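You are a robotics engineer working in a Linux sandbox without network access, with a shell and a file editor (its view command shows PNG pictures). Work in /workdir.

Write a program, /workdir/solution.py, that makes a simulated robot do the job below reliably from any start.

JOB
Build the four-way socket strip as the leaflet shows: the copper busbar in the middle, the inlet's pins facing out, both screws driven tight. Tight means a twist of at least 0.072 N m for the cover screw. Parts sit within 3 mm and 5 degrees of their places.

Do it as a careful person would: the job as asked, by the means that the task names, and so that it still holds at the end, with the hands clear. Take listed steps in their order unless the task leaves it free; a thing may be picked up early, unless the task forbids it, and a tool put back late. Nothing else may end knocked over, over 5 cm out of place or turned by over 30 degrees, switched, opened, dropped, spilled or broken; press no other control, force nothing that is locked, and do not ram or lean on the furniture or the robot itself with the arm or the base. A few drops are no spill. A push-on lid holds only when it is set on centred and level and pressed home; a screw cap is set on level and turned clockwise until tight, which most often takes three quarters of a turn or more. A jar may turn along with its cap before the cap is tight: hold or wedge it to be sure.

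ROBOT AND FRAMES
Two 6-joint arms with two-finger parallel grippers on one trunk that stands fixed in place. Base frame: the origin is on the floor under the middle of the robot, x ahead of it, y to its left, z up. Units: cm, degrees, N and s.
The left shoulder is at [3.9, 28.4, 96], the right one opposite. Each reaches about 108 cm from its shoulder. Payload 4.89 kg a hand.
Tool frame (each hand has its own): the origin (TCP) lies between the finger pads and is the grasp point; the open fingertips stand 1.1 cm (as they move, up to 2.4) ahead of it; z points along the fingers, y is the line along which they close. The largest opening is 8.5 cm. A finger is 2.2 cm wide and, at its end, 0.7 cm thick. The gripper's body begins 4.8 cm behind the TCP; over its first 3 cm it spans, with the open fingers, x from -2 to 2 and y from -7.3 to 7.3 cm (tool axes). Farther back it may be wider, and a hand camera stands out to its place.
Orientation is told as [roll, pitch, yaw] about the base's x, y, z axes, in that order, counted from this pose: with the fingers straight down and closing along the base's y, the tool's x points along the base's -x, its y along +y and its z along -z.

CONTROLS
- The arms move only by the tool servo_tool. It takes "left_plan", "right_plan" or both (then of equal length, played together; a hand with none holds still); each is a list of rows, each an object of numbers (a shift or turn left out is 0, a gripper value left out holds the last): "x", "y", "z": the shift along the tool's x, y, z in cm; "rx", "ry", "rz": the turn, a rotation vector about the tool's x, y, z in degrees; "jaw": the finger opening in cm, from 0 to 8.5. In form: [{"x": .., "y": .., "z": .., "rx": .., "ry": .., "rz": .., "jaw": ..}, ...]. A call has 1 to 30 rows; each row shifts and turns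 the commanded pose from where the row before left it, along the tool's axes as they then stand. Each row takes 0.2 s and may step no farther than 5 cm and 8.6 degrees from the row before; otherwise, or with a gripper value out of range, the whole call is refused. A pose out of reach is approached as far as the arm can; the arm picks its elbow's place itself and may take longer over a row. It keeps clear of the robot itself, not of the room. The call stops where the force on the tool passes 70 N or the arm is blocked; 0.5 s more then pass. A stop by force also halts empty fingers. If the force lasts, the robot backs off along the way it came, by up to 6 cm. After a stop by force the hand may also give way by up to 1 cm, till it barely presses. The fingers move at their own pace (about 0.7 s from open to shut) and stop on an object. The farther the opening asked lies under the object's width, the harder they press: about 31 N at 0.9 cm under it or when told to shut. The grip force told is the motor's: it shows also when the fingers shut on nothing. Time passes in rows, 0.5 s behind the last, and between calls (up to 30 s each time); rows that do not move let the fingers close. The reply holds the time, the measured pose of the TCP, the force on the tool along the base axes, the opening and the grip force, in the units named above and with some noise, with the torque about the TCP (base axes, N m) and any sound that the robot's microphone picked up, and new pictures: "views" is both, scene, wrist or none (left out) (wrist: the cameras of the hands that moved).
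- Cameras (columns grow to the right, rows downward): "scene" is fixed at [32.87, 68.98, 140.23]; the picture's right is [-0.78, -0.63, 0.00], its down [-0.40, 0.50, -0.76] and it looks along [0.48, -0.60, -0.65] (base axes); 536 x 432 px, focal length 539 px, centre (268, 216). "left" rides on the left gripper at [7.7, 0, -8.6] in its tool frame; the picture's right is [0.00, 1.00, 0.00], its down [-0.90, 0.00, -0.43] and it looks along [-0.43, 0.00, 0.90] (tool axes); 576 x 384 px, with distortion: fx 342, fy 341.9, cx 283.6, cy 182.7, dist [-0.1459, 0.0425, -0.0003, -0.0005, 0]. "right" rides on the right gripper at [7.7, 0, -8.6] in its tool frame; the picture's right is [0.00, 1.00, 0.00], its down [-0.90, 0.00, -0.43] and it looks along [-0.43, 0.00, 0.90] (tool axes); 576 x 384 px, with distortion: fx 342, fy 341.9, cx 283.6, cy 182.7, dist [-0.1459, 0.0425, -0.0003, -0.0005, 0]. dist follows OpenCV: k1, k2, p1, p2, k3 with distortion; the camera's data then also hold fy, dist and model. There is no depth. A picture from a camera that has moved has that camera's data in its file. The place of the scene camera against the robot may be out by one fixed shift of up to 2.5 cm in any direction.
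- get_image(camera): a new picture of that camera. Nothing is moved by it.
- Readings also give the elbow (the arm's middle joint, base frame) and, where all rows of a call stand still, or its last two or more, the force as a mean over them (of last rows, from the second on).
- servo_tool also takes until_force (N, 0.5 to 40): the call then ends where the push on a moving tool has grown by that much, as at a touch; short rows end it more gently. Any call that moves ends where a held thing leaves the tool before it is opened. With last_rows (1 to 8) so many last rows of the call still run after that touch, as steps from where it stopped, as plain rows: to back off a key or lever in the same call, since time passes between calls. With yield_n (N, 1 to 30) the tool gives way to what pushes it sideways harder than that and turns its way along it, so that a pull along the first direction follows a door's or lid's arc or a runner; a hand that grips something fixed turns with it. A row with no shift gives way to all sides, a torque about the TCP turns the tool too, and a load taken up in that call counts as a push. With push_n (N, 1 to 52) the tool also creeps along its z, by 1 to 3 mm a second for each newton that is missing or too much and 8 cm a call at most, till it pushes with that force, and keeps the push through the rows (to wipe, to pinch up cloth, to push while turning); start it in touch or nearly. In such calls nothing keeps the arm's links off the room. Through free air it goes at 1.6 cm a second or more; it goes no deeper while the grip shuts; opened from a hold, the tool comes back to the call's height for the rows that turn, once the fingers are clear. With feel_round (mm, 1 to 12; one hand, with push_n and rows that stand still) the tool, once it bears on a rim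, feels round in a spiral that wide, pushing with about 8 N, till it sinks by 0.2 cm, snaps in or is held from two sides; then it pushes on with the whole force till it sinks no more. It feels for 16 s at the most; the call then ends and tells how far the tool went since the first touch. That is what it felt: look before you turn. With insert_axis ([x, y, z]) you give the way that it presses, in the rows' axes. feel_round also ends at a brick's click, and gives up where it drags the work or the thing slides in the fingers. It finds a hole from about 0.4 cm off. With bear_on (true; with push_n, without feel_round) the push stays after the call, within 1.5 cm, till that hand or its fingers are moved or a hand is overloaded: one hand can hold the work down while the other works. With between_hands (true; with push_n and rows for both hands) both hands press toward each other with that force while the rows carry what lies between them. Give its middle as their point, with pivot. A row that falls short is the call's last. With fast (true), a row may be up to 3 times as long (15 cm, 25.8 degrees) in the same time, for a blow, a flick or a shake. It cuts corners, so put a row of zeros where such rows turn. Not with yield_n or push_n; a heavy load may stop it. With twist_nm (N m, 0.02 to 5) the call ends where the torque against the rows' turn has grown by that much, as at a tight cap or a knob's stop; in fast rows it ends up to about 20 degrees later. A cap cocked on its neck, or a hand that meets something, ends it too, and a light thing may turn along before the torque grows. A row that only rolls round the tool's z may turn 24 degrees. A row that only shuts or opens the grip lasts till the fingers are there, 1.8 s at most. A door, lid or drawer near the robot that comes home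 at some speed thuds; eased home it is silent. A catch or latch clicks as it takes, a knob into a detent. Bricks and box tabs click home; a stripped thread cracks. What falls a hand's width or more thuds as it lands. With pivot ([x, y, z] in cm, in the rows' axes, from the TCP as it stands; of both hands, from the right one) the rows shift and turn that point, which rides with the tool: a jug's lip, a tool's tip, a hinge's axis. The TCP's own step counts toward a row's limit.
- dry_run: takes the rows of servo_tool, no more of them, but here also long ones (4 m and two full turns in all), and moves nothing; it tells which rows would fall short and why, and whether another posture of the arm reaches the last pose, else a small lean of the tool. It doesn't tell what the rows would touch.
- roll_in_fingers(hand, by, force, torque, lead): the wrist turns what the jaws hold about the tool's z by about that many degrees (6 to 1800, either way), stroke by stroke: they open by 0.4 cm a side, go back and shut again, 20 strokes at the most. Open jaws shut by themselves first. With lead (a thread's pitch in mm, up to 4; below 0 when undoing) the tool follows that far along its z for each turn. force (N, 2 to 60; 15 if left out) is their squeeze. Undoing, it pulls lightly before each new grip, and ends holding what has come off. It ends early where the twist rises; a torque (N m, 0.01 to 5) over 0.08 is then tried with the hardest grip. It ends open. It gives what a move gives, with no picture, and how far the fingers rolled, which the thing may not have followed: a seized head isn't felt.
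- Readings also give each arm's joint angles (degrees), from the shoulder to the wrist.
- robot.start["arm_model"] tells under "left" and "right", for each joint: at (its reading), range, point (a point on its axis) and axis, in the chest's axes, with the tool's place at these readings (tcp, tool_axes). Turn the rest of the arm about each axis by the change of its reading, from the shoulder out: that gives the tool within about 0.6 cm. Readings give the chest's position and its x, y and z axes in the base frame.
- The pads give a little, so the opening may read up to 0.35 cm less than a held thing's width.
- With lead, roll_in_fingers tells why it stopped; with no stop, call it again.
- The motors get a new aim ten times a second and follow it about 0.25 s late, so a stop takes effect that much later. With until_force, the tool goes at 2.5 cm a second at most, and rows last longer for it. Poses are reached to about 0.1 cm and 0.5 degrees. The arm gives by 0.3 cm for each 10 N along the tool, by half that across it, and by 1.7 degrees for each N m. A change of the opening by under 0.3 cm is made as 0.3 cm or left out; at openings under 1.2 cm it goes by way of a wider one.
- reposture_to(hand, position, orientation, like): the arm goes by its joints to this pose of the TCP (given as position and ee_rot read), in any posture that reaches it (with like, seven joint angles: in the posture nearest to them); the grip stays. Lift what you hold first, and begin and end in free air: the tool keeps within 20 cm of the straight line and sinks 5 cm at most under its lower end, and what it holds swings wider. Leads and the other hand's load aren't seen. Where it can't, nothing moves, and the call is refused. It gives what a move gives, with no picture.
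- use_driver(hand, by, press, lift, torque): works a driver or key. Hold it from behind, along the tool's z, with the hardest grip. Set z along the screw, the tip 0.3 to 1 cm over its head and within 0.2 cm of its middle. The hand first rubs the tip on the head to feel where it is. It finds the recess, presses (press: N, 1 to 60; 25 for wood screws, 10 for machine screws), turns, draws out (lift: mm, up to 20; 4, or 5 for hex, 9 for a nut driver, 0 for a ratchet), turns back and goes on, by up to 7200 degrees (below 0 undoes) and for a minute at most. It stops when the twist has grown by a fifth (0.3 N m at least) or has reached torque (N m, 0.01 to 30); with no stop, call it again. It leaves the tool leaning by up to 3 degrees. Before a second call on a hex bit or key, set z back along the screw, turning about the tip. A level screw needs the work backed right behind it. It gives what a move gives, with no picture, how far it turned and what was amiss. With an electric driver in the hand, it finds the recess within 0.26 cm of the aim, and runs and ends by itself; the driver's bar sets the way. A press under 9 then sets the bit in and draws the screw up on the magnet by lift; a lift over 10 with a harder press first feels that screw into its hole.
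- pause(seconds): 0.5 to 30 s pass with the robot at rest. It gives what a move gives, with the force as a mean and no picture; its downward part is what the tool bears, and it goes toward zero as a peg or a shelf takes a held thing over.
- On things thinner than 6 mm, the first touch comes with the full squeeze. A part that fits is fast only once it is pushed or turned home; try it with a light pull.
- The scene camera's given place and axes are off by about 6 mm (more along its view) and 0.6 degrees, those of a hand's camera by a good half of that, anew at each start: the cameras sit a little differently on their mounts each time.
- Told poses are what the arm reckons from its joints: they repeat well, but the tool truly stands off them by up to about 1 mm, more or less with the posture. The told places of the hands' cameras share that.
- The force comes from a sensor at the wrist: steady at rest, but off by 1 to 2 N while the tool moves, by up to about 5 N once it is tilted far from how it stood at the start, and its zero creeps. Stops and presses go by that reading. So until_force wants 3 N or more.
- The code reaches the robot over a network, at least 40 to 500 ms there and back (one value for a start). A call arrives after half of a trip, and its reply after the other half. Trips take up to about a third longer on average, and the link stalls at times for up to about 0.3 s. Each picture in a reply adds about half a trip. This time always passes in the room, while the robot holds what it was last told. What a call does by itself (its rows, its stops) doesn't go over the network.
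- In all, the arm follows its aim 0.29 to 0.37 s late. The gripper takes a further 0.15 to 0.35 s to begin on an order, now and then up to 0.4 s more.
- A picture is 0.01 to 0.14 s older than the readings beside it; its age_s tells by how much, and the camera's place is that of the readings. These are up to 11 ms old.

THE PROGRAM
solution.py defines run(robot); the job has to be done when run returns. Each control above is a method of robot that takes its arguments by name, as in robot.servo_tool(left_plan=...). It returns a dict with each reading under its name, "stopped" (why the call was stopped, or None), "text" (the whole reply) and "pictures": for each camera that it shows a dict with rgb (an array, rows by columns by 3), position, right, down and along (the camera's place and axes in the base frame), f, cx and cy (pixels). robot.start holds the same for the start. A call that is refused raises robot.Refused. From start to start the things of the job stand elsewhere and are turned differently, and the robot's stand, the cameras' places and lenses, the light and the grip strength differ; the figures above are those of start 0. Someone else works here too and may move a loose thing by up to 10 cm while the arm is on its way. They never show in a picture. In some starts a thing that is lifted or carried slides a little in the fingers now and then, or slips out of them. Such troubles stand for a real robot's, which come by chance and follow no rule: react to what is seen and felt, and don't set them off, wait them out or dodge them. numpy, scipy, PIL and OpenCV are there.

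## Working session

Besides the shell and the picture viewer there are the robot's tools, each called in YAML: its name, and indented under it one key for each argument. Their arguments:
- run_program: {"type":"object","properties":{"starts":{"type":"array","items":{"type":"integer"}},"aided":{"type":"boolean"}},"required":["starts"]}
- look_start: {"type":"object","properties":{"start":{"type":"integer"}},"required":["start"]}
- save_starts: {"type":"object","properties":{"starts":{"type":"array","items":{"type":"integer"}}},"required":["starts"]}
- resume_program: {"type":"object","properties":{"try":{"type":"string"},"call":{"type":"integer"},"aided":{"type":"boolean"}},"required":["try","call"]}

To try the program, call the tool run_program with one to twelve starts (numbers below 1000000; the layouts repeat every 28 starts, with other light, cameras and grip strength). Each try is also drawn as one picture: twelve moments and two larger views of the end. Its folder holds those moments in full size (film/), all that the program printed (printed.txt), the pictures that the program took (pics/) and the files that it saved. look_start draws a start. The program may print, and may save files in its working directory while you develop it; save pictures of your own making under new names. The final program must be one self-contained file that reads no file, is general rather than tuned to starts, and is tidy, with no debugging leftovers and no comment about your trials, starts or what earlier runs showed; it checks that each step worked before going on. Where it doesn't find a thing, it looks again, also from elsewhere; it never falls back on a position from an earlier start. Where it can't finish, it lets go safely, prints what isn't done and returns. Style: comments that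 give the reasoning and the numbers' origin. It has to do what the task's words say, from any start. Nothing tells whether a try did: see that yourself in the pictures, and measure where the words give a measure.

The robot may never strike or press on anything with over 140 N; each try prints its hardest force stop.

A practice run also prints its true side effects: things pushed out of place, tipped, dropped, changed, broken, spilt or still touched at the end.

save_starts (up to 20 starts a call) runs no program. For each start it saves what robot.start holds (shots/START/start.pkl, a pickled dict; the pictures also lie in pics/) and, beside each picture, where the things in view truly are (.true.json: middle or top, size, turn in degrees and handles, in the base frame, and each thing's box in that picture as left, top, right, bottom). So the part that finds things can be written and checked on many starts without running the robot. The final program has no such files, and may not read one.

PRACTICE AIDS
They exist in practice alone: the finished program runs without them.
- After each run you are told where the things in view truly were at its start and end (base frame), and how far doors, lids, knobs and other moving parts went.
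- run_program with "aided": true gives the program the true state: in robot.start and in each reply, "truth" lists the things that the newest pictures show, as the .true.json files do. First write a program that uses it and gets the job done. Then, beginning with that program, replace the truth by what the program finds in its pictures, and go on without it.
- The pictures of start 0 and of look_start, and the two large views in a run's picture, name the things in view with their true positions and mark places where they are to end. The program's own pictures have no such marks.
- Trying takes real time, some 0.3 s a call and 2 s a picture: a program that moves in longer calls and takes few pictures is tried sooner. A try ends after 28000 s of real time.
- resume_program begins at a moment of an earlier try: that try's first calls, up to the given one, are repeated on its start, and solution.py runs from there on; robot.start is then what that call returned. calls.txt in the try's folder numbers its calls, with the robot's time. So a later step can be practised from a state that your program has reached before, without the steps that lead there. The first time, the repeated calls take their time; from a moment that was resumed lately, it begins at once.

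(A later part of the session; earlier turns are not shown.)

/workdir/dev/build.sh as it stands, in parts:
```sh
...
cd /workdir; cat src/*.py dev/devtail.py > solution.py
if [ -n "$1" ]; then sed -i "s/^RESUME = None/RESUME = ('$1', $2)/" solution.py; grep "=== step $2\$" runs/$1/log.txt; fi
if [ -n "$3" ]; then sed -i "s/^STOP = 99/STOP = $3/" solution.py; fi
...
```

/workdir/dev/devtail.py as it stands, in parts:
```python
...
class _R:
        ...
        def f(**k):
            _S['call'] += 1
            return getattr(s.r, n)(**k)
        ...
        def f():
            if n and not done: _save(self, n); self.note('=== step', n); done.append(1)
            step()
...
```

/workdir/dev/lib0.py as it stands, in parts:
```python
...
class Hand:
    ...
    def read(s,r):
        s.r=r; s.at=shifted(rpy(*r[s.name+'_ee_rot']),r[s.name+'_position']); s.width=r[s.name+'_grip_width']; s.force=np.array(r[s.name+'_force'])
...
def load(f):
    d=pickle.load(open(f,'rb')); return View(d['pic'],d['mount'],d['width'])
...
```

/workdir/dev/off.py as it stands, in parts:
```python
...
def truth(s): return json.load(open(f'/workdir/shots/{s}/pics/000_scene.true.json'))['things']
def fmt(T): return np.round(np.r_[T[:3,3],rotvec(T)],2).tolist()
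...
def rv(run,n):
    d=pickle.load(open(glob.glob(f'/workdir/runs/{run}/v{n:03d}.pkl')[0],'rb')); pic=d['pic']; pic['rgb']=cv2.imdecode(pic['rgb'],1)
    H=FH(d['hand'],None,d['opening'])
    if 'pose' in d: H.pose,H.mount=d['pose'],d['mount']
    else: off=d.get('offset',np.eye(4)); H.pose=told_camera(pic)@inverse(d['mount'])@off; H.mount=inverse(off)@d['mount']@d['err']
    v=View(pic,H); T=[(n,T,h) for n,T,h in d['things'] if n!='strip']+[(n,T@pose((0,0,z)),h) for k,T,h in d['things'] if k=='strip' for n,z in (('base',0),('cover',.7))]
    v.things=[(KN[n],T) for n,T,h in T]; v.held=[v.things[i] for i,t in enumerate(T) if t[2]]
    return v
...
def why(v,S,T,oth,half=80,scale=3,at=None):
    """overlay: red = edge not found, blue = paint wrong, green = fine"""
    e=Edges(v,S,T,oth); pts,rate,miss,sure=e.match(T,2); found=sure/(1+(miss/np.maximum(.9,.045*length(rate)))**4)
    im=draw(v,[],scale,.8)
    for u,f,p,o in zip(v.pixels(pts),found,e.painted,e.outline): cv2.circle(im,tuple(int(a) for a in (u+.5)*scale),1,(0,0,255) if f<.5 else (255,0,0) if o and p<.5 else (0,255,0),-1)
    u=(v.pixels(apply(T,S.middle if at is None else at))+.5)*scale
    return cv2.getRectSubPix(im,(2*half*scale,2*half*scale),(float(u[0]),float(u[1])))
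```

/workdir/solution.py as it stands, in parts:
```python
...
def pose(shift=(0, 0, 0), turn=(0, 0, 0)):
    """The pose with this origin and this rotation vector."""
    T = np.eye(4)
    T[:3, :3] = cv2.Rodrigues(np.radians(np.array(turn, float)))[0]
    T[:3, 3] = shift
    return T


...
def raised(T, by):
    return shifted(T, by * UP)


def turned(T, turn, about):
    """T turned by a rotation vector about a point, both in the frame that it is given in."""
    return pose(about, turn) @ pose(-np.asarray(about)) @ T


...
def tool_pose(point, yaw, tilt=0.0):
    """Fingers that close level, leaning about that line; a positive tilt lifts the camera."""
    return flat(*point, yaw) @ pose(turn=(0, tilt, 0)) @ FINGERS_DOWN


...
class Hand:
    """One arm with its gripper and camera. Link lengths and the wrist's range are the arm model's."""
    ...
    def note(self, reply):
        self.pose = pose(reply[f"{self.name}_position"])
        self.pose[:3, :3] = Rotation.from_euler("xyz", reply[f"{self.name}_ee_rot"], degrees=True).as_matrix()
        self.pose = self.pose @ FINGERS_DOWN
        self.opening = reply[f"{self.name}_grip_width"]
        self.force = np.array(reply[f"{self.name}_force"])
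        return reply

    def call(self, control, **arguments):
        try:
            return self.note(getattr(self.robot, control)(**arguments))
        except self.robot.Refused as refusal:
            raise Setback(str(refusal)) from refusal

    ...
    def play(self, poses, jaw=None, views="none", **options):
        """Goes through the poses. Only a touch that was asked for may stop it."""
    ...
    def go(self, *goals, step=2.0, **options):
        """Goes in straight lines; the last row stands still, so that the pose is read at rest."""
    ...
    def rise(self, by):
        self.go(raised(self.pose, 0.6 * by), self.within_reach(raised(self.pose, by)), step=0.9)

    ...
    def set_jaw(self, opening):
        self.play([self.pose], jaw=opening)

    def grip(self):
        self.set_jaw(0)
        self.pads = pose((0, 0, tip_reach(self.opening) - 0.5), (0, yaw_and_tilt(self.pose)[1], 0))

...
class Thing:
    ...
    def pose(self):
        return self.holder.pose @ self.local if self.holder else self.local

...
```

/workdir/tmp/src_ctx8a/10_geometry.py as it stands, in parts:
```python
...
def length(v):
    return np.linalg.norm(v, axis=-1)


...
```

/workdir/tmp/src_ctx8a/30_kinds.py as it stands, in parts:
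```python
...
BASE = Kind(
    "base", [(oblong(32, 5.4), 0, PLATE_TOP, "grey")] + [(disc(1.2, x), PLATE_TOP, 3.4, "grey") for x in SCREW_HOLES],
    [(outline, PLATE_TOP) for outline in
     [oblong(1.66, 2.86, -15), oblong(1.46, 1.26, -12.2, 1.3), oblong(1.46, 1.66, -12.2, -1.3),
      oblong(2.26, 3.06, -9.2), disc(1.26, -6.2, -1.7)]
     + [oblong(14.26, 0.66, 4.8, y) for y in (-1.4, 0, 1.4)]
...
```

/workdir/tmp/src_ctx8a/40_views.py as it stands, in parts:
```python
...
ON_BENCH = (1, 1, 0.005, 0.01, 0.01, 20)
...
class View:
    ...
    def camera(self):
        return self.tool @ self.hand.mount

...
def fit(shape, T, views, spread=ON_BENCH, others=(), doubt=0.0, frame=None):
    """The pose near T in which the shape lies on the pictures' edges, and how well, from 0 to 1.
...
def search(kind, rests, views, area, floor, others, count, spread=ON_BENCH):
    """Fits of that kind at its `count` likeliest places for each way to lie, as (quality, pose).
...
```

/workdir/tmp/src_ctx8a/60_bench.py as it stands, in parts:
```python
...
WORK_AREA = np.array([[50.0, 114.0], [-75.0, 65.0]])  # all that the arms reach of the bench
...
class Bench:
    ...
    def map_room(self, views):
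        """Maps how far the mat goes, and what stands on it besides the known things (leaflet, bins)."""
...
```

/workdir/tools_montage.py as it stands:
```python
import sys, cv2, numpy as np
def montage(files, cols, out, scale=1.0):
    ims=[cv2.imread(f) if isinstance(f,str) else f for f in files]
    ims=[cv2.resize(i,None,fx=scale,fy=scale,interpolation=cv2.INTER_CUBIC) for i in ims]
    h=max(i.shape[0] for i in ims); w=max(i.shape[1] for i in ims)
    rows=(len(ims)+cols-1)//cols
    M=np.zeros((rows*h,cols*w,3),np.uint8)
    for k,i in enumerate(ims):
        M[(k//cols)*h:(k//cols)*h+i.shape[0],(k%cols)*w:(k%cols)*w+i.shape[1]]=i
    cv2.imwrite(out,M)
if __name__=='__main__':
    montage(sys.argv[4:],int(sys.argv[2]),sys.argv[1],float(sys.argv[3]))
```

View /workdir/tmp/b.png

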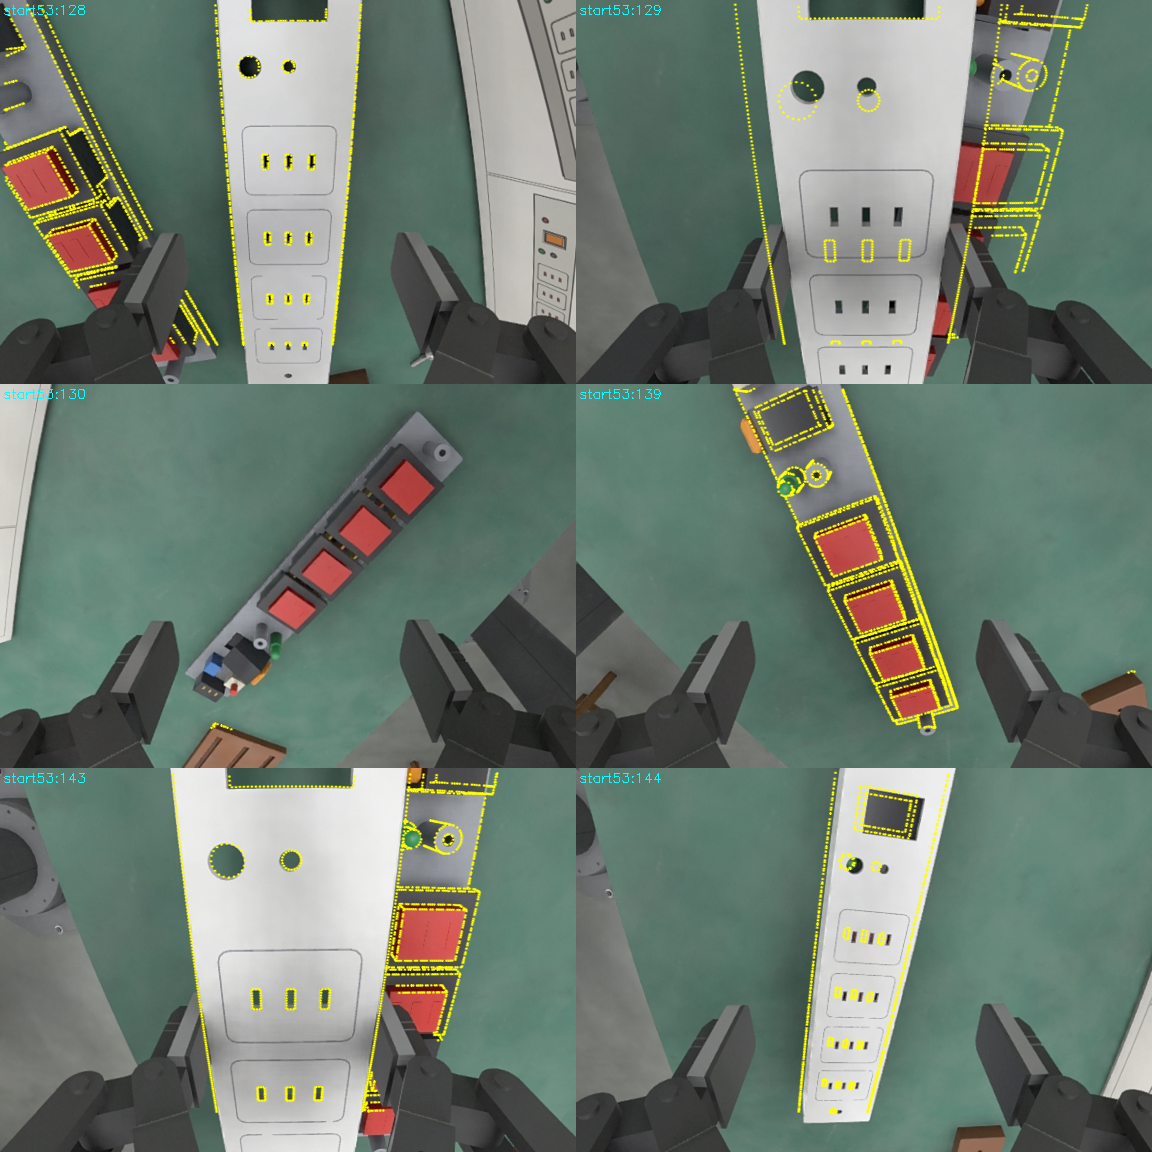

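View /workdir/tmp/a.png

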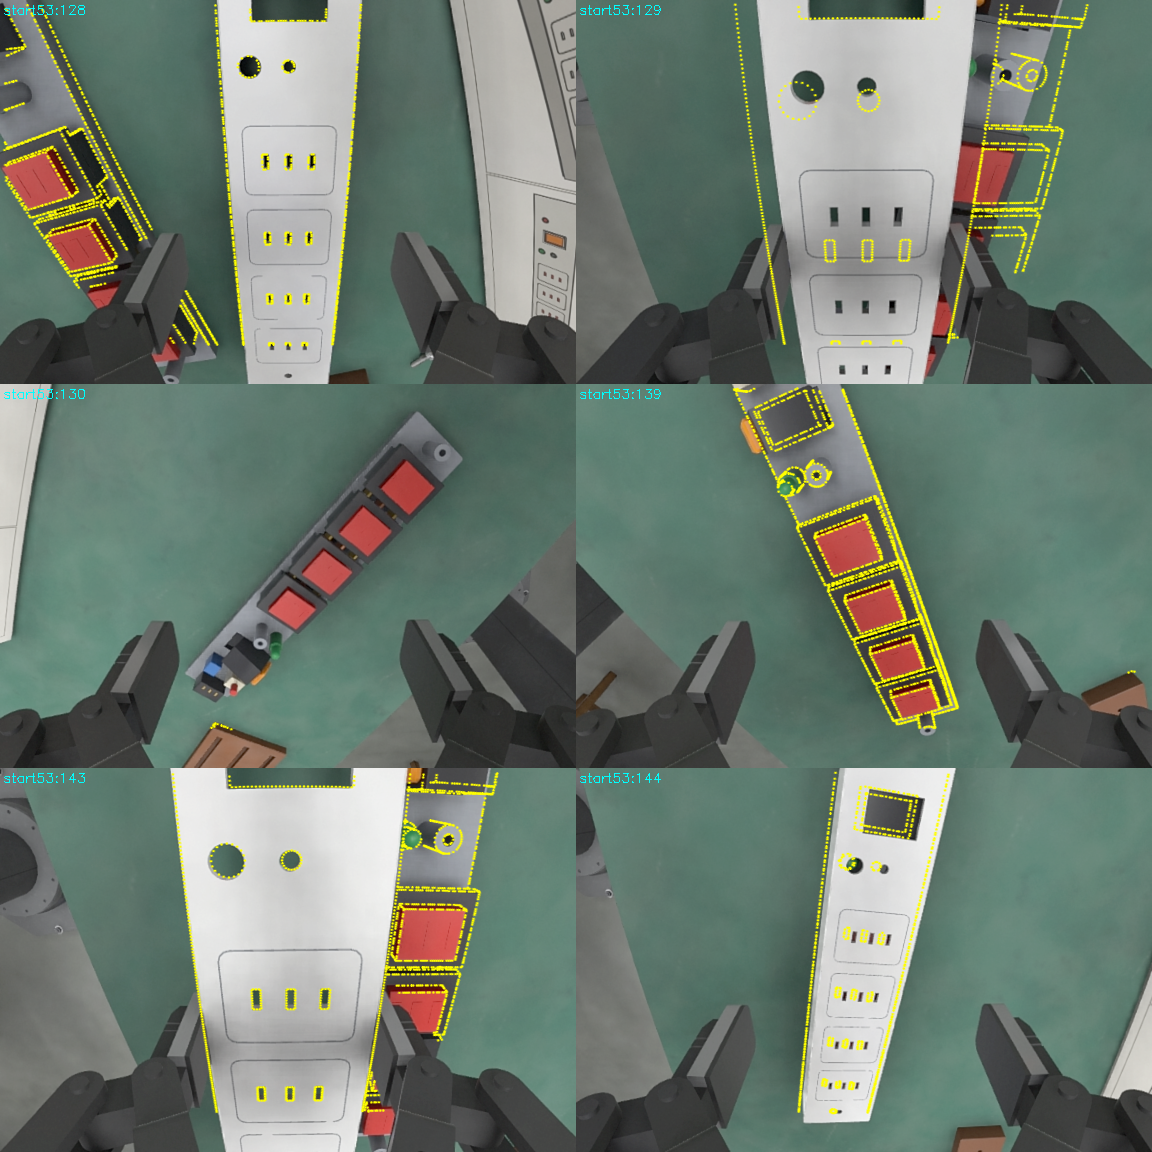

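```bash
cd /workdir && ls runs | tr '\n' ' '; echo; grep -H "SETBACK" runs/02[0-6]*/log.txt | grep -v "nowhere" | sed 's/runs\///; s/\/log.txt//' | cut -c1-140 | awk -F: '{c[$1]++; if (c[$1]<=14) print}' | head -90
```

```text
002_start1 004_start0 005_start0 006_start0 006_start1 006_start2 007_start10 007_start11 007_start12 007_start13 007_start14 007_start3 007_start4 007_start5 007_start6 007_start7 007_start8 007_start9 008_start15 008_start16 008_start17 008_start18 008_start19 008_start20 008_start21 008_start22 008_start23 008_start24 008_start25 008_start26 009_start27 010_start0 011_start0 012_start0 013_start0 014_start0 015_start0 015_start3 016_start0 017_start0 017_start3 018_start3 019_start3 020_start0 020_start3 020_start6 020_start9 021_start0 022_start0 023_start4 023_start9 024_start4 025_start9 026_start28 026_start31 026_start34 026_start37 026_start45 026_start48 026_start50 026_start53 
020_start0:870s c337 p87 SETBACK the shutter does not sit as it should
020_start0:1003s c375 p102 SETBACK the shutter is not in the jaws as it should be
020_start0:1260s c447 p132 SETBACK the shutter is not in the jaws as it should be
020_start0:1722s c598 p198 SETBACK the shutter is not in the jaws as it should be
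020_start3:267s c102 p38 SETBACK stopped in row 6 (right hand): the held thing left the tool; the commanded pose is now the measured one
020_start3:317s c120 p42 SETBACK stopped in row 11 (right hand): the held thing left the tool; the commanded pose is now the measured one
020_start3:467s c180 p62 SETBACK the brass busbar does not sit as it should
020_start3:787s c317 p95 SETBACK stopped in row 5 (right hand): the force on the tool passed its limit at 79 N (the readings are from after 
020_start3:905s c366 p104 SETBACK the insert does not go into its seat
020_start3:1290s c537 p142 SETBACK stopped in row 5 (right hand): the held thing left the tool; the commanded pose is now the measured one
020_start3:1319s c551 p146 SETBACK stopped in row 1 (right hand): the held thing left the tool; the commanded pose is now the measured one
020_start3:1320s c552 p146 SETBACK stopped in row 3 (right hand): the held thing left the tool; the commanded pose is now the measured one
020_start3:1334s c560 p147 SETBACK stopped in row 4 (right hand): the held thing left the tool; the commanded pose is now the measured one
020_start3:1451s c599 p162 SETBACK the shutter is not in the jaws as it should be
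020_start6:737s c313 p80 SETBACK the shutter does not sit as it should
020_start6:921s c389 p101 SETBACK the shutter does not go into its seat
020_start6:1083s c448 p111 SETBACK the shutter does not go into its seat
020_start6:1234s c514 p127 SETBACK the shutter does not sit as it should
020_start6:1505s c627 p159 SETBACK the cutout does not sit as it should
020_start6:1698s c695 p176 SETBACK stopped in row 4 (right hand): the force on the tool passed its limit at 138 N (the readings are from aft
020_start6:2151s c867 p220 SETBACK the cover does not sit as it should
020_start6:2597s c1050 p303 SETBACK no hand can take the cover where it lies
020_start9:326s c131 p39 SETBACK the insert is not in the jaws as it should be
020_start9:1288s c566 p136 SETBACK the screw does not sit as it should
020_start9:1376s c606 p154 SETBACK no hand can take the screw where it lies
020_start9:1423s c623 p161 SETBACK no hand can take the screw where it lies
020_start9:1585s c695 p191 SETBACK the screw is not in the jaws as it should be
020_start9:1673s c726 p204 SETBACK the screw could not be taken
023_start4:377s c132 p37 SETBACK the screw has slid in the fingers
023_start9:418s c136 p61 SETBACK stopped in row 4 (left hand): the held thing left the tool; the commanded pose is now the measured one
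023_start9:550s c184 p70 SETBACK no hand can take the screw where it lies
023_start9:656s c223 p85 SETBACK stopped in row 4 (right hand): the held thing left the tool; the commanded pose is now the measured one
023_start9:760s c269 p94 SETBACK the screw has slid in the fingers
023_start9:856s c304 p101 SETBACK stopped in row 3 (right hand): the held thing left the tool; the commanded pose is now the measured one
023_start9:895s c320 p105 SETBACK stopped in row 3 (right hand): the held thing left the tool; the commanded pose is now the measured one
023_start9:1028s c375 p117 SETBACK stopped in row 4 (right hand): the held thing left the tool; the commanded pose is now the measured one
023_start9:1068s c390 p121 SETBACK stopped in row 4 (right hand): the held thing left the tool; the commanded pose is now the measured one
023_start9:1109s c406 p125 SETBACK stopped in row 4 (right hand): the held thing left the tool; the commanded pose is now the measured one
023_start9:1150s c421 p129 SETBACK stopped in row 3 (right hand): the held thing left the tool; the commanded pose is now the measured one
023_start9:1191s c436 p133 SETBACK stopped in row 4 (right hand): the held thing left the tool; the commanded pose is now the measured one
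023_start9:1232s c451 p137 SETBACK stopped in row 3 (right hand): the held thing left the tool; the commanded pose is now the measured one
026_start31:1996s c606 p144 SETBACK the screw does not come tight
026_start31:2015s c616 p146 SETBACK the hand met something on its way down
026_start31:2030s c625 p148 SETBACK the hand met something on its way down
026_start31:2160s c671 p154 SETBACK the screwdriver does not go into its seat
026_start31:2292s c714 p160 SETBACK the screwdriver does not go into its seat
026_start31:2426s c758 p166 SETBACK the screwdriver does not go into its seat
026_start31:2545s c793 p172 SETBACK the screwdriver does not go into its seat
026_start31:2623s c815 p177 SETBACK the screwdriver does not sit as it should
026_start31:2899s c906 p202 SETBACK the screwdriver does not go into its seat
026_start31:2952s c925 p206 SETBACK the screwdriver has slid in the fingers
026_start31:2958s c929 p207 SETBACK the screwdriver has slid in the fingers
026_start31:2964s c933 p208 SETBACK the screwdriver has slid in the fingers
026_start31:2971s c937 p209 SETBACK the screwdriver has slid in the fingers
026_start31:2977s c941 p210 SETBACK the screwdriver has slid in the fingers
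026_start45:695s c246 p65 SETBACK the shutter is not in the jaws as it should be
026_start45:848s c304 p77 SETBACK stopped in row 8 (right hand): the held thing left the tool; the commanded pose is now the measured one
026_start45:1089s c406 p101 SETBACK stopped in row 6 (right hand): the held thing left the tool; the commanded pose is now the measured one
026_start45:1110s c414 p104 SETBACK no hand can take the surge block where it lies
026_start45:1561s c575 p147 SETBACK the screw is no longer where it was
026_start45:1580s c582 p150 SETBACK no hand can take the screw where it lies
026_start45:1655s c612 p156 SETBACK stopped in row 1 (right hand): the force on the tool passed its limit at 147 N (the readings are from af
026_start48:225s c78 p27 SETBACK stopped in row 7 (left hand): the held thing left the tool; the commanded pose is now the measured one
026_start48:361s c133 p47 SETBACK the brass busbar does not sit as it should
026_start48:780s c310 p88 SETBACK stopped in row 5 (right hand): the held thing left the tool; the commanded pose is now the measured one
026_start48:1306s c524 p135 SETBACK stopped in row 19 (right hand): the held thing left the tool; the commanded pose is now the measured one
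026_start48:1356s c540 p139 SETBACK stopped in row 5 (right hand): the held thing left the tool; the commanded pose is now the measured one
026_start48:1625s c641 p163 SETBACK stopped in row 7 (right hand): the held thing left the tool; the commanded pose is now the measured one
026_start48:1888s c737 p185 SETBACK the screw is not in the jaws as it should be
026_start48:2024s c792 p196 SETBACK the screw does not sit as it should
026_start48:2101s c822 p210 SETBACK no hand can take the screw where it lies
026_start48:2182s c853 p224 SETBACK no hand can take the screw where it lies
026_start48:2262s c884 p238 SETBACK no hand can take the screw where it lies
026_start48:2343s c915 p252 SETBACK no hand can take the screw where it lies
026_start48:2544s c993 p284 SETBACK the screw is not in the jaws as it should be
026_start48:3336s c1305 p420 SETBACK the screw does not sit as it should
026_start53:714s c253 p70 SETBACK the shutter has slid in the fingers
026_start53:1324s c486 p129 SETBACK the base is no longer where it was
026_start53:1506s c543 p146 SETBACK the cover does not sit as it should
```

```bash
cd /workdir && for r in 31 45 48 53 34 37 50; do echo "== $r"; grep "touch gap\|set down\|felt" runs/026_start$r/log.txt | awk '{if ($4=="touch") printf "%s ", $6; else if ($4=="set") printf "(%s) ", $6; else printf "[%s] ", $5}' | cut -c1-400; echo; grep " held " runs/026_start$r/log.txt | grep -v ">>" | sed 's/.*held //' | awk '{for(i=1;i<=NF;i++) if ($i ~ /^\[/) {printf "%s/%s ", $(i-1), substr($i,2); break}}' | cut -c1-700; echo; done
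```

```text
== 31
0.03 -0.00 0.01 0.68 [-0.03] 0.68 [-0.02] -0.02 0.72 [-0.01] -0.01 -0.02 -0.00 -0.01 0.00 0.01 0.02 0.04 0.00 -0.02 (0.04) -0.10 (0.02) 0.76 4.74 [0.54] 0.58 [0.59] 4.55 [2.95] 5.13 [5.11] 5.08 [5.07] 5.07 [5.06] 5.02 [5.02] 4.99 [4.94] 4.96 [4.84] 4.84 [4.69] 4.71 [4.50] 4.52 [4.23] 4.27 [-1.16] (-0.13) 4.79 [4.73] 4.77 [4.68] 4.66 [4.54] 4.46 [4.30] 

0.85/-0.01 0.80/0.03 0.85/0.03 0.88/0.05 0.80/-0.02 0.74/0.00 0.45/0.05 0.51/0.00 0.72/0.05 0.54/-0.00 0.62/-0.01 0.55/0.04 0.63/0.06 0.48/-0.04 0.97/0.01 0.99/0.01 0.92/0.02 0.99/-0.00 0.97/-0.00 0.99/0.01 0.85/-0.00 0.97/0.04 0.87/0.00 0.87/-0.01 0.74/0.01 0.75/-0.01 0.55/0.00 0.53/0.00 0.49/0.03 0.44/0.00 0.54/-0.11 0.54/0.00 0.87/-0.00 0.56/-0.00 0.51/-0.00 0.74/-0.00 0.67/-0.00 0.59/-0.02 0.51/0.08 0.57/0.21 0.56/0.02 0.62/0.04 0.61/-0.01 0.60/0.01 0.64/-0.02 0.59/-0.01 0.60/0.01 0.57/0.00 0.58/-0.00 0.45/-0.16 0.44/-0.01 0.42/0.02 0.42/0.00 0.41/0.02 0.40/0.01 0.37/0.02 0.40/0.00 0.40/0.03 0.44/-0.01 0.41/0.03 0.39/0.02 0.41/0.09 0.42/0.01 0.43/0.09 0.41/0.01 0.33/0.11 0.35/0.01 0.37/0

== 45
0.06 -0.00 (-0.00) -0.01 -0.01 -0.01 (0.02) 1.01 [0.29] 0.01 0.19 [0.22] 0.18 [0.16] -0.06 -0.01 -0.02 0.03 0.01 0.09 0.03 -0.01 (0.12) 0.57 

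0.94/-0.03 0.96/-0.00 0.86/-0.02 0.87/0.00 0.94/-0.01 0.92/-0.01 0.52/0.00 0.56/0.05 0.70/0.03 0.74/0.00 0.57/0.01 0.33/0.15 0.59/-0.01 0.46/0.00 0.58/0.10 0.88/0.01 0.52/0.05 0.64/0.00 0.98/0.03 0.93/-0.01 0.97/0.02 0.97/0.00 0.95/-0.02 0.99/0.00 0.86/0.01 0.91/0.01 0.83/-0.06 0.80/-0.00 0.57/-0.01 0.56/-0.00 0.84/0.01 0.64/0.09 0.71/-0.05 0.57/0.00 0.88/0.01 0.69/0.00 0.69/0.00 

== 48
0.00 0.10 -0.04 -0.01 (0.01) -0.03 -0.01 -0.01 0.00 -0.02 -0.00 0.17 (-0.01) 0.05 0.03 0.02 0.26 0.10 -0.03 (-0.00) 0.15 (0.09) 1.06 (0.06) 0.69 -0.36 (-0.25) (0.01) (-0.01) -0.04 5.09 [5.08] 4.48 [0.28] 0.37 [0.39] 4.57 [0.36] 4.57 [3.09] 4.53 [3.24] 5.11 [4.50] 5.08 [5.07] 5.05 [5.02] 5.04 [5.01] 5.01 [4.98] 4.98 [4.94] 4.96 [4.91] 4.88 [4.87] 4.83 [4.82] 4.82 [4.66] 4.67 [4.55] 4.53 [4.35] 4.34

0.88/0.02 0.92/0.01 0.92/0.04 0.87/-0.01 0.90/-0.01 0.74/-0.00 0.92/0.02 0.84/0.06 0.66/0.02 0.60/-0.01 0.73/0.06 0.54/-0.01 0.72/0.04 0.67/-0.00 0.63/0.06 0.65/-0.01 0.97/-0.02 0.98/0.00 0.96/-0.02 0.90/0.02 0.95/0.01 0.85/0.02 0.99/0.02 1.00/-0.00 0.68/-0.02 0.81/0.00 0.81/-0.02 0.78/-0.03 0.60/-0.03 0.50/0.02 0.85/0.04 0.76/0.01 0.62/-0.13 0.51/-0.00 0.97/0.01 0.72/-0.00 0.59/0.00 0.69/-0.00 0.67/-0.00 0.55/0.00 0.48/-0.00 0.28/-0.00 0.45/0.00 0.55/0.00 0.54/0.12 0.73/0.17 0.71/-0.00 0.71/-0.03 0.70/0.00 0.53/0.00 0.69/0.18 0.63/-0.01 0.62/0.01 0.63/-0.00 0.62/0.00 0.64/0.00 0.46/0.06 0.43/0.00 0.46/-0.00 0.45/-0.00 0.46/0.01 0.45/-0.00 0.44/-0.01 0.44/-0.00 0.45/0.02 0.42/-0.00 0.41/0.01

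== 53
-0.03 0.02 -0.01 0.00 -0.01 -0.05 -0.03 -0.00 (0.29) -0.03 -0.04 0.00 0.01 0.02 0.19 0.72 [0.02] 0.02 (1.91) 0.29 

0.84/0.01 0.84/0.06 0.94/0.01 0.86/-0.00 0.74/0.03 0.93/-0.01 0.62/0.05 0.55/-0.01 0.66/0.06 0.49/-0.00 0.69/0.01 0.72/-0.00 0.64/0.01 0.47/0.00 0.98/0.01 0.98/-0.01 0.63/0.26 0.91/-0.03 0.74/0.01 0.98/0.02 0.99/-0.00 0.96/0.00 0.97/0.01 0.95/-0.03 0.84/-0.00 0.81/-0.03 0.78/-0.00 0.69/-0.00 0.66/0.00 0.53/-0.01 0.58/0.10 0.66/-0.09 0.67/-0.00 0.31/-0.02 0.94/-0.03 

== 34
0.01 0.02 -0.04 -0.01 -0.02 0.01 0.01 -0.03 -0.01 -0.02 -0.02 0.03 0.03 0.19 0.01 0.01 -0.03 (0.04) (0.05) -0.15 (0.03) 0.88 -0.09 

0.80/0.01 0.87/-0.00 0.82/0.02 0.77/-0.02 0.86/-0.00 0.86/0.00 0.56/0.04 0.45/-0.00 0.67/0.06 0.49/-0.01 0.68/0.08 0.48/-0.00 0.81/0.02 0.56/-0.01 0.99/0.05 0.99/-0.00 0.88/-0.05 0.97/-0.00 0.88/0.02 0.94/0.01 0.97/0.03 0.98/-0.01 0.94/-0.01 0.96/-0.00 0.83/-0.04 0.83/0.00 0.67/-0.03 0.70/0.01 0.67/0.03 0.72/-0.01 0.52/-0.11 0.59/0.00 0.91/0.04 0.50/-0.00 0.50/-0.00 0.71/-0.00 0.71/0.00 0.54/0.08 0.56/-0.01 0.52/0.00 0.56/0.00 

== 37
-0.01 0.09 -0.02 -0.00 0.04 -0.02 0.71 [0.01] -0.04 -0.01 -0.03 0.27 [-0.02] -0.00 0.00 0.16 0.02 0.00 0.01 (0.04) -0.09 0.77 4.14 [-0.08] 

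0.72/-0.02 0.98/0.02 0.85/-0.01 0.91/0.06 0.97/0.03 0.75/0.01 0.60/0.05 0.54/-0.01 0.70/0.09 0.71/0.00 0.78/0.05 0.80/-0.00 0.57/0.07 0.44/-0.02 0.97/0.01 0.96/0.03 0.84/0.00 0.98/0.00 0.86/0.01 0.98/0.01 0.97/-0.01 1.00/-0.00 0.89/-0.04 0.84/-0.00 0.83/-0.06 0.85/-0.00 0.66/-0.04 0.62/0.01 0.90/0.05 0.91/0.00 0.46/0.05 0.50/-0.05 0.79/-0.01 0.57/0.00 0.65/0.00 0.60/0.00 0.72/0.00 0.57/0.03 0.49/-0.02 0.50/-0.00 0.48/-0.00 

== 50
-0.02 -0.03 0.01 0.65 [-0.01] -0.03 0.70 [-0.01] 0.70 [0.02] -0.02 -0.03 -0.01 -0.02 -0.01 -0.01 0.20 0.07 0.02 0.00 (0.03) -0.15 0.87 4.13 [-0.08] 

0.88/0.02 0.63/-0.06 0.74/0.05 0.82/0.01 0.85/-0.00 0.85/-0.01 0.69/0.03 0.54/-0.01 0.70/0.00 0.63/-0.01 0.60/0.03 0.42/-0.01 0.64/0.05 0.43/-0.01 0.90/0.00 0.98/0.01 0.92/-0.02 0.97/0.02 0.96/0.00 0.99/-0.00 0.97/0.02 1.00/0.02 0.74/-0.01 0.91/0.05 0.69/-0.06 0.73/-0.00 0.64/0.01 0.63/0.00 0.55/-0.03 0.61/0.08 0.73/-0.10 0.55/-0.01 0.84/-0.04 0.62/0.00 0.66/-0.00 0.76/0.00 0.74/0.00 0.53/0.06 0.52/-0.00 0.52/-0.00 0.53/-0.00 
```

```bash
cd /workdir && export OMP_NUM_THREADS=1 OPENBLAS_NUM_THREADS=1 && cat > dev/f28.py <<'E'
exec(open('/workdir/dev/off.py').read())
vs=[rv('026_start28',n) for n in range(1,9)]
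b=Bench(); b.map_room(vs)
fits=search(BASE,BASE.rests[:1],vs,WORK_AREA,b.floor,[],6)
for q,T in sorted(fits,key=lambda f:-f[0])[:5]: print(round(q,2),fmt(T))
print([ (t['name'],t.get('middle'),t.get('turn')) for t in truth(0) if 'base' in t['name']])
q,T=max(fits,key=lambda f:f[0])
near=sorted(vs,key=lambda v:length(v.camera[:3,3]-T[:3,3]))[:3]
for v in near: print(v.hand.name,fit(BASE,T,[v],ON_BENCH,[],0.5)[1])
cv2.imwrite('tmp/a.png',np.hstack([why(v,BASE,T,[],110,2) for v in near]))
E
python3 dev/f28.py
```

```text
0.34 [77.09, 6.05, 74.0, 0.0, 0.0, -95.82]
0.25 [76.92, 5.99, 74.0, -0.0, 0.0, 84.05]
0.24 [74.89, -13.3, 74.0, 0.0, -0.0, 84.42]
0.16 [73.14, 5.46, 74.0, -0.0, -0.0, -75.37]
0.16 [74.91, -13.25, 74.0, 0.0, 0.0, -95.4]
[('strip base', None, None)]
left 0.8110120852739742
right 0.7791033871265888
left 0.8263624943732923
```

View /workdir/tmp/a.png

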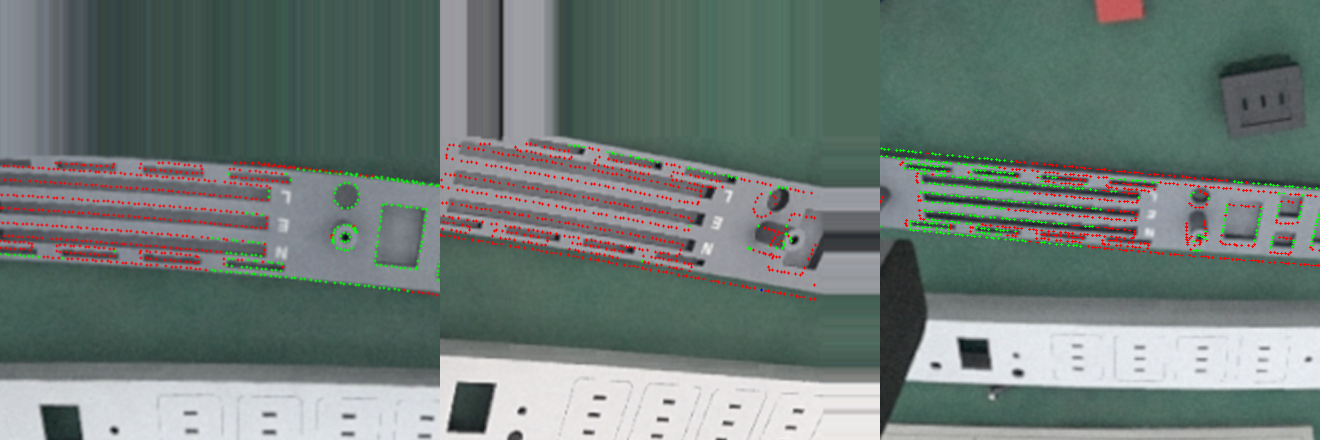

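```bash
cd /workdir && cat > dev/e10.py <<'E'

import pickle
def run(robot):
    st = robot.start; robot.start = pickle.load(open('/workdir/shots/0/start.pkl', 'rb'))
    h = Hand(robot, 'right'); h.note(st)
    def show(tag, r):
        print(tag, r['time_s'], np.round(h.pose[:3, 3], 2), r['right_force'], r['right_moment'], h.opening, r['right_grip_force'], r['stopped'], [l for l in r['text'].split('\n') if 'heard' in l])
        for t in r.get('truth') or ():
            if 'screw' in t['name'] or 'cover' in t['name'] or 'base' in t['name']: print('    ', {k: v for k, v in t.items() if k not in ('box', 'handles')})
    show('start', st)
    show('pause', h.call('pause', seconds=1))
    show('look', h.play([h.pose], views='both'))
    VARIANT
    show('look', h.play([h.pose], views='both'))
E
mk() { cat src/*.py > solution.py; sed "s|VARIANT|$1|" dev/e10.py >> solution.py; python3 -m py_compile solution.py; }; mk "show('open', h.call('servo_tool', right_plan=[dict(jaw=h.opening + 0.55)]))"
```

```text
(no output)
```

resume_program:
  try: "026_start45"
  call: 611
  aided: true

```text
start 45: the program ran to its end; ended at 1659 s after 4 calls; force stops 0; side effects: way cover is still touched; picture: runs/027_start45/film.png
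truly, at the start (base frame, cm): strip base middle [84.3, -14.9, 75.7], turned -90.0 degrees; brass busbar middle [74.2, 13.9, 75.2], turned -99.0 degrees; copper busbar middle [108.0, 19.9, 74.8], turned -77.0 degrees; brass busbar middle [77.7, 13.4, 75.2], turned -99.0 degrees; socket insert middle [65.2, 10.6, 75.1], turned -176.0 degrees; safety shutter middle [68.6, -40.5, 74.5], turned 63.0 degrees; socket insert middle [93.1, 7.8, 75.1], turned -8.0 degrees; safety shutter middle [69.1, -24.4, 74.5], turned -136.0 degrees; socket insert middle [68.7, 28.4, 75.1], turned 37.0 degrees; safety shutter middle [84.8, -37.7, 74.5], turned -132.0 degrees; socket insert middle [70.6, -0.8, 75.1], turned 129.0 degrees; safety shutter middle [75.8, -47.9, 74.5], turned -110.0 degrees; power inlet middle [76.9, -39.8, 75.2], turned 44.0 degrees; overload cutout middle [85.8, -45.2, 75.8], turned 97.0 degrees; surge block middle [73.7, -17.4, 75.1], turned -2.0 degrees; rocker unit middle [99.4, -34.8, 75.9], turned 108.0 degrees
truly, at the end (base frame, cm): strip base middle [84.2, -15.0, 75.7], turned -90.0 degrees; brass busbar middle [82.8, -19.8, 75.2], turned -90.0 degrees; brass busbar middle [85.6, -19.8, 75.2], turned -90.0 degrees; socket insert middle [84.2, -17.6, 75.5], turned 90.0 degrees; socket insert middle [84.2, -22.0, 75.5], turned -90.0 degrees; safety shutter middle [84.2, -22.0, 76.9], turned -90.0 degrees; socket insert middle [84.2, -13.2, 75.5], turned 90.0 degrees; safety shutter middle [84.2, -17.7, 76.9], turned -90.0 degrees; socket insert middle [84.2, -26.4, 75.5], turned 90.0 degrees; surge block middle [85.5, -2.8, 75.5], turned 90.0 degrees; rocker unit middle [84.2, -5.8, 76.3], turned 90.0 degrees; strip cover middle [84.2, -15.0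, 76.2], turned -90.0 degrees; cover screw middle [84.2, -8.8, 77.4], turned -36.0 degrees; bar holder middle [77.7, 13.4, 74.5], turned -99.0 degrees; leaflet middle [116.8, -15.5, 87.3], turned -84.0 degrees; screw holder middle [92.8, -43.0, 74.8], turned -90.0 degrees
2, -1.5, 1.2] [0.18, 0.09, -0.03] 0.88 41.3 stopped in row 19 (right hand): the force on the tool changed by as much as was asked; the commanded pose now lies on the row's line, as far along as the tool got []
     {'name': 'strip base', 'centre': [84.2, -15.0, 75.7], 'size': [32.0, 5.4, 3.4], 'yaw': -90.0, 'tilt': 0, 'foot_top_z': [74.0, 77.4]}
pause 1655.5 [ 85.37 -10.29  80.41] [1.1, -1.7, 1.0] [0.19, 0.09, -0.03] 0.88 41.8 None []
     {'name': 'strip base', 'centre': [84.2, -15.0, 75.7], 'size': [32.0, 5.4, 3.4], 'yaw': -90.0, 'tilt': 0, 'foot_top_z': [74.0, 77.4]}
look 1656.5 [ 85.37 -10.29  80.41] [1.3, -1.4, 1.0] [0.16, 0.12, 0.0] 0.88 42.3 None []
     {'name': 'strip base', 'centre': [84.2, -15.0, 75.7], 'size': [32.0, 5.4, 3.4], 'yaw': -90.0, 'tilt': 0, 'foot_top_z': [74.0, 77.4]}
     {'name': 'strip cover', 'centre': [84.2, -15.0, 76.2], 'size': [32.5, 5.9, 3.0], 'yaw': -90.0, 'tilt': 0, 'foot_top_z': [74.7, 77.8]}
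     {'name': 'cover screw', 'centre': [84.3, -8.9, 78.1], 'size': [0.9, 0.9, 2.4], 'yaw': -36.0, 'tilt': 5, 'foot_top_z': [76.9, 79.4]}
     {'name': 'screw holder', 'centre': [92.8, -43.0, 74.8], 'size': [9.0, 5.0, 1.6], 'yaw': -90.0, 'tilt': 0, 'foot_top_z': [74.0, 75.6]}
open 1658.0 [ 85.38 -10.29  80.41] [1.5, -1.4, 0.7] [0.14, 0.11, -0.01] 1.47 0.4 None []
     {'name': 'strip base', 'centre': [84.2, -15.0, 75.7], 'size': [32.0, 5.4, 3.4], 'yaw': -90.0, 'tilt': 0, 'foot_top_z': [74.0, 77.4]}
     {'name': 'strip cover', 'centre': [84.2, -15.0, 76.2], 'size': [32.5, 5.9, 3.0], 'yaw': -90.0, 'tilt': 0, 'foot_top_z': [74.7, 77.8]}
     {'name': 'cover screw', 'centre': [84.2, -8.8, 77.4], 'size': [0.9, 0.9, 2.4], 'yaw': -36.0, 'tilt': 0, 'foot_top_z': [76.2, 78.6]}
     {'name': 'screw holder', 'centre': [92.8, -43.0, 74.8], 'size': [9.0, 5.0, 1.6], 'yaw': -90.0, 'tilt': 0, 'foot_top_z': [74.0, 75.6]}
look 1659.0 [ 85.38 -10.29  80.42] [1.4, -1.6, 0.6] [0.16, 0.12, 0.0] 1.47 0.0 None []
     {'name': 'strip base', 'centre': [84.2, -15.0, 75.7], 'size': [32.0, 5.4, 3.4], 'yaw': -90.0, 'tilt': 0, 'foot_top_z': [74.0, 77.4]}
     {'name': 'strip cover', 'centre': [84.2, -15.0, 76.2], 'size': [32.5, 5.9, 3.0], 'yaw': -90.0, 'tilt': 0, 'foot_top_z': [74.7, 77.8]}
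     {'name': 'cover screw', 'centre': [84.2, -8.8, 77.4], 'size': [0.9, 0.9, 2.4], 'yaw': -36.0, 'tilt': 0, 'foot_top_z': [76.2, 78.6]}
     {'name': 'screw holder', 'centre': [92.8, -43.0, 74.8], 'size': [9.0, 5.0, 1.6], 'yaw': -90.0, 'tilt': 0, 'foot_top_z': [74.0, 75.6]}
```

```bash
cd /workdir && cat > dev/e10.py <<'E'

import pickle
def run(robot):
    st = robot.start; robot.start = pickle.load(open('/workdir/shots/0/start.pkl', 'rb'))
    h = Hand(robot, 'right'); h.note(st)
    def show(tag, r):
        print(tag, r['time_s'], np.round(h.pose[:3, 3], 2), r['right_force'], h.opening, r['right_grip_force'], r['stopped'], [l for l in r['text'].split('\n') if 'heard' in l])
    VARIANT
    r = h.play([h.pose], views='both')
    print([(t['name'], t['centre'], t['tilt']) for t in r['truth'] if 'cover' in t['name'] or 'base' in t['name']])
E
mk() { cat src/*.py > solution.py; sed "s|VARIANT|$1|" dev/e10.py >> solution.py; python3 -m py_compile solution.py; }; mk "show('open', h.call('servo_tool', right_plan=[dict(x=0,y=0,z=0,rx=0,ry=0,rz=0,jaw=h.opening + 0.55)], views='none'))"
```

```text
(no output)
```

resume_program:
  try: "026_start45"
  call: 611
  aided: true

```text
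start 45: the program ran to its end; ended at 1656 s after 2 calls; force stops 1, the hardest at 147 N; side effects: way cover is still touched; way screw0 is still touched; picture: runs/028_start45/film.png
truly, at the start (base frame, cm): strip base middle [84.3, -14.9, 75.7], turned -90.0 degrees; brass busbar middle [74.2, 13.9, 75.2], turned -99.0 degrees; copper busbar middle [108.0, 19.9, 74.8], turned -77.0 degrees; brass busbar middle [77.7, 13.4, 75.2], turned -99.0 degrees; socket insert middle [65.2, 10.6, 75.1], turned -176.0 degrees; safety shutter middle [68.6, -40.5, 74.5], turned 63.0 degrees; socket insert middle [93.1, 7.8, 75.1], turned -8.0 degrees; safety shutter middle [69.1, -24.4, 74.5], turned -136.0 degrees; socket insert middle [68.7, 28.4, 75.1], turned 37.0 degrees; safety shutter middle [84.8, -37.7, 74.5], turned -132.0 degrees; socket insert middle [70.6, -0.8, 75.1], turned 129.0 degrees; safety shutter middle [75.8, -47.9, 74.5], turned -110.0 degrees; power inlet middle [76.9, -39.8, 75.2], turned 44.0 degrees; overload cutout middle [85.8, -45.2, 75.8], turned 97.0 degrees; surge block middle [73.7, -17.4, 75.1], turned -2.0 degrees; rocker unit middle [99.4, -34.8, 75.9], turned 108.0 degrees
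truly, at the end (base frame, cm): strip base middle [84.7, -15.0, 75.7], turned -89.0 degrees; safety shutter middle [84.8, -17.6, 76.9], turned -89.0 degrees; power inlet middle [84.4, -0.1, 75.9], turned -89.0 degrees; rocker unit middle [84.6, -5.8, 76.3], turned 91.0 degrees; strip cover middle [85.1, -15.0, 76.5], turned -89.0 degrees; cover screw middle [85.2, -8.7, 77.6], turned 38.0 degrees; bar holder middle [77.7, 13.4, 74.5], turned -99.0 degrees; leaflet middle [116.8, -15.5, 87.3], turned -84.0 degrees; screw holder middle [92.8, -43.0, 74.8], turned -90.0 degrees
open 1655.1 [ 85.48 -10.3   80.66] [4.5, -2.7, 4.5] 1.09 1.9 stopped in row 1 (right hand): the force on the tool passed its limit at 147 N (the readings are from after the stop); the commanded pose is now the measured one ['heard: thud']
[('strip base', [84.7, -15.0, 75.7], 0), ('strip cover', [85.1, -15.0, 76.5], 3), ('cover screw', [85.2, -8.7, 77.6], 29)]
```

```bash
cd /workdir && cat > dev/mk10.sh <<'E'
#!/bin/bash
cd /workdir; cat src/*.py > solution.py; python3 - "$1" <<'P'
import sys
open('/workdir/solution.py','a').write(open('/workdir/dev/e10.py').read().replace('VARIANT',sys.argv[1].replace(';','\n    ').replace('\n     ','\n    ')))
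P
python3 -m py_compile solution.py
E
chmod +x dev/mk10.sh; dev/mk10.sh "import time; time.sleep(0.2); show('open', h.call('servo_tool', right_plan=[dict(jaw=h.opening + 0.55)]))"
```

```text
(no output)
```

resume_program:
  try: "026_start45"
  call: 611
  aided: true

```text
start 45: the program ran to its end; ended at 1657 s after 2 calls; force stops 0; side effects: way cover is still touched; picture: runs/029_start45/film.png
truly, at the start (base frame, cm): strip base middle [84.3, -14.9, 75.7], turned -90.0 degrees; brass busbar middle [74.2, 13.9, 75.2], turned -99.0 degrees; copper busbar middle [108.0, 19.9, 74.8], turned -77.0 degrees; brass busbar middle [77.7, 13.4, 75.2], turned -99.0 degrees; socket insert middle [65.2, 10.6, 75.1], turned -176.0 degrees; safety shutter middle [68.6, -40.5, 74.5], turned 63.0 degrees; socket insert middle [93.1, 7.8, 75.1], turned -8.0 degrees; safety shutter middle [69.1, -24.4, 74.5], turned -136.0 degrees; socket insert middle [68.7, 28.4, 75.1], turned 37.0 degrees; safety shutter middle [84.8, -37.7, 74.5], turned -132.0 degrees; socket insert middle [70.6, -0.8, 75.1], turned 129.0 degrees; safety shutter middle [75.8, -47.9, 74.5], turned -110.0 degrees; power inlet middle [76.9, -39.8, 75.2], turned 44.0 degrees; overload cutout middle [85.8, -45.2, 75.8], turned 97.0 degrees; surge block middle [73.7, -17.4, 75.1], turned -2.0 degrees; rocker unit middle [99.4, -34.8, 75.9], turned 108.0 degrees
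truly, at the end (base frame, cm): strip base middle [84.2, -15.0, 75.7], turned -90.0 degrees; power inlet middle [84.2, 0.0, 75.6], turned -90.0 degrees; rocker unit middle [84.2, -5.8, 76.3], turned 90.0 degrees; strip cover middle [84.2, -15.0, 76.2], turned -90.0 degrees; cover screw middle [84.2, -8.8, 77.4], turned -56.0 degrees; bar holder middle [77.7, 13.4, 74.5], turned -99.0 degrees; leaflet middle [116.8, -15.5, 87.3], turned -84.0 degrees; screw holder middle [92.8, -43.0, 74.8], turned -90.0 degrees
open 1655.4 [ 85.38 -10.3   80.41] [1.7, -1.8, 0.5] 1.47 0.0 None []
[('strip base', [84.2, -15.0, 75.7], 0), ('strip cover', [84.2, -15.0, 76.2], 0), ('cover screw', [84.2, -8.8, 77.4], 0)]
```

```bash
cd /workdir && dev/mk10.sh "show('open', h.call('servo_tool', right_plan=[dict(jaw=h.opening + 2.5)]))"
```

```text
(no output)
```

resume_program:
  try: "026_start45"
  call: 611
  aided: true

```text
start 45: the program ran to its end; ended at 1657 s after 2 calls; force stops 0; side effects: none; picture: runs/030_start45/film.png
truly, at the start (base frame, cm): strip base middle [84.3, -14.9, 75.7], turned -90.0 degrees; brass busbar middle [74.2, 13.9, 75.2], turned -99.0 degrees; copper busbar middle [108.0, 19.9, 74.8], turned -77.0 degrees; brass busbar middle [77.7, 13.4, 75.2], turned -99.0 degrees; socket insert middle [65.2, 10.6, 75.1], turned -176.0 degrees; safety shutter middle [68.6, -40.5, 74.5], turned 63.0 degrees; socket insert middle [93.1, 7.8, 75.1], turned -8.0 degrees; safety shutter middle [69.1, -24.4, 74.5], turned -136.0 degrees; socket insert middle [68.7, 28.4, 75.1], turned 37.0 degrees; safety shutter middle [84.8, -37.7, 74.5], turned -132.0 degrees; socket insert middle [70.6, -0.8, 75.1], turned 129.0 degrees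; safety shutter middle [75.8, -47.9, 74.5], turned -110.0 degrees; power inlet middle [76.9, -39.8, 75.2], turned 44.0 degrees; overload cutout middle [85.8, -45.2, 75.8], turned 97.0 degrees; surge block middle [73.7, -17.4, 75.1], turned -2.0 degrees; rocker unit middle [99.4, -34.8, 75.9], turned 108.0 degrees
truly, at the end (base frame, cm): strip base middle [84.2, -15.0, 75.7], turned -90.0 degrees; power inlet middle [84.2, 0.0, 75.6], turned -90.0 degrees; rocker unit middle [84.2, -5.8, 76.3], turned 90.0 degrees; pilot lens middle [82.5, -8.8, 76.2], turned -135.0 degrees; strip cover middle [84.2, -15.0, 76.2], turned -90.0 degrees; cover screw middle [84.2, -8.8, 77.4], turned 149.0 degrees; bar holder middle [77.7, 13.4, 74.5], turned -99.0 degrees; leaflet middle [116.8, -15.5, 87.3], turned -84.0 degrees; screw holder middle [92.8, -43.0, 74.8], turned -90.0 degrees
open 1655.4 [ 85.37 -10.29  80.4 ] [1.2, -1.6, 0.4] 3.36 0.0 None []
[('strip base', [84.2, -15.0, 75.7], 0), ('strip cover', [84.2, -15.0, 76.2], 1), ('cover screw', [84.2, -8.8, 77.4], 0)]
```

```bash
cd /workdir && cat > dev/e11.py <<'E'

import pickle
def run(robot):
    st = robot.start; robot.start = pickle.load(open('/workdir/shots/0/start.pkl', 'rb'))
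    h = Hand(robot, 'right'); h.note(st)
    h.set_jaw(3.0); h.rise(4)
    rng = np.random.default_rng(SEED); hole = np.array([84.2, -8.8, 77.4]); out = []
    T0 = tool_pose((hole[0], hole[1], 77.7 + 0.25 + 2.39), 90, 0)
    h.go(raised(T0, 3)); h.go(T0, step=0.6)
    for k in range(COUNT):
        try:
            h.grip()
            if abs(h.opening - 0.87) > 0.15: print(k, 'opening', h.opening); break
            up = raised(h.pose, rng.uniform(0.65, 0.85)); tilt = rng.uniform(3, 6) * rng.choice([-1, 1])
            h.go(up, turned(up, tilt * up[:3, 1] + rng.normal(0, 1) * up[:3, 0], hole), step=0.4)
            r = h.call('servo_tool', right_plan=[dict(jaw=h.opening + OPEN)])
            if r['stopped'] or 'heard' in r['text']: print(k, round(tilt, 1), r['stopped'], [l for l in r['text'].split('\n') if 'heard' in l])
            h.go(T0, jaw=2.6, step=0.5)
            if k % 15 == 14 or r['stopped']:
                h.go(raised(T0, 3)); r = h.play([h.pose], views='wrist'); h.go(T0, step=0.6)
                print(k, [(t['name'][6:], t['centre'], t['tilt']) for t in r['truth'] if 'cover' in t['name'] or 'base' in t['name']])
        except Setback as e: print(k, e); break
    print('done', k)
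E
cat src/*.py > solution.py; sed 's/SEED/1/; s/COUNT/75/; s/OPEN/0.55/' dev/e11.py >> solution.py
```

```text
(no output)
```

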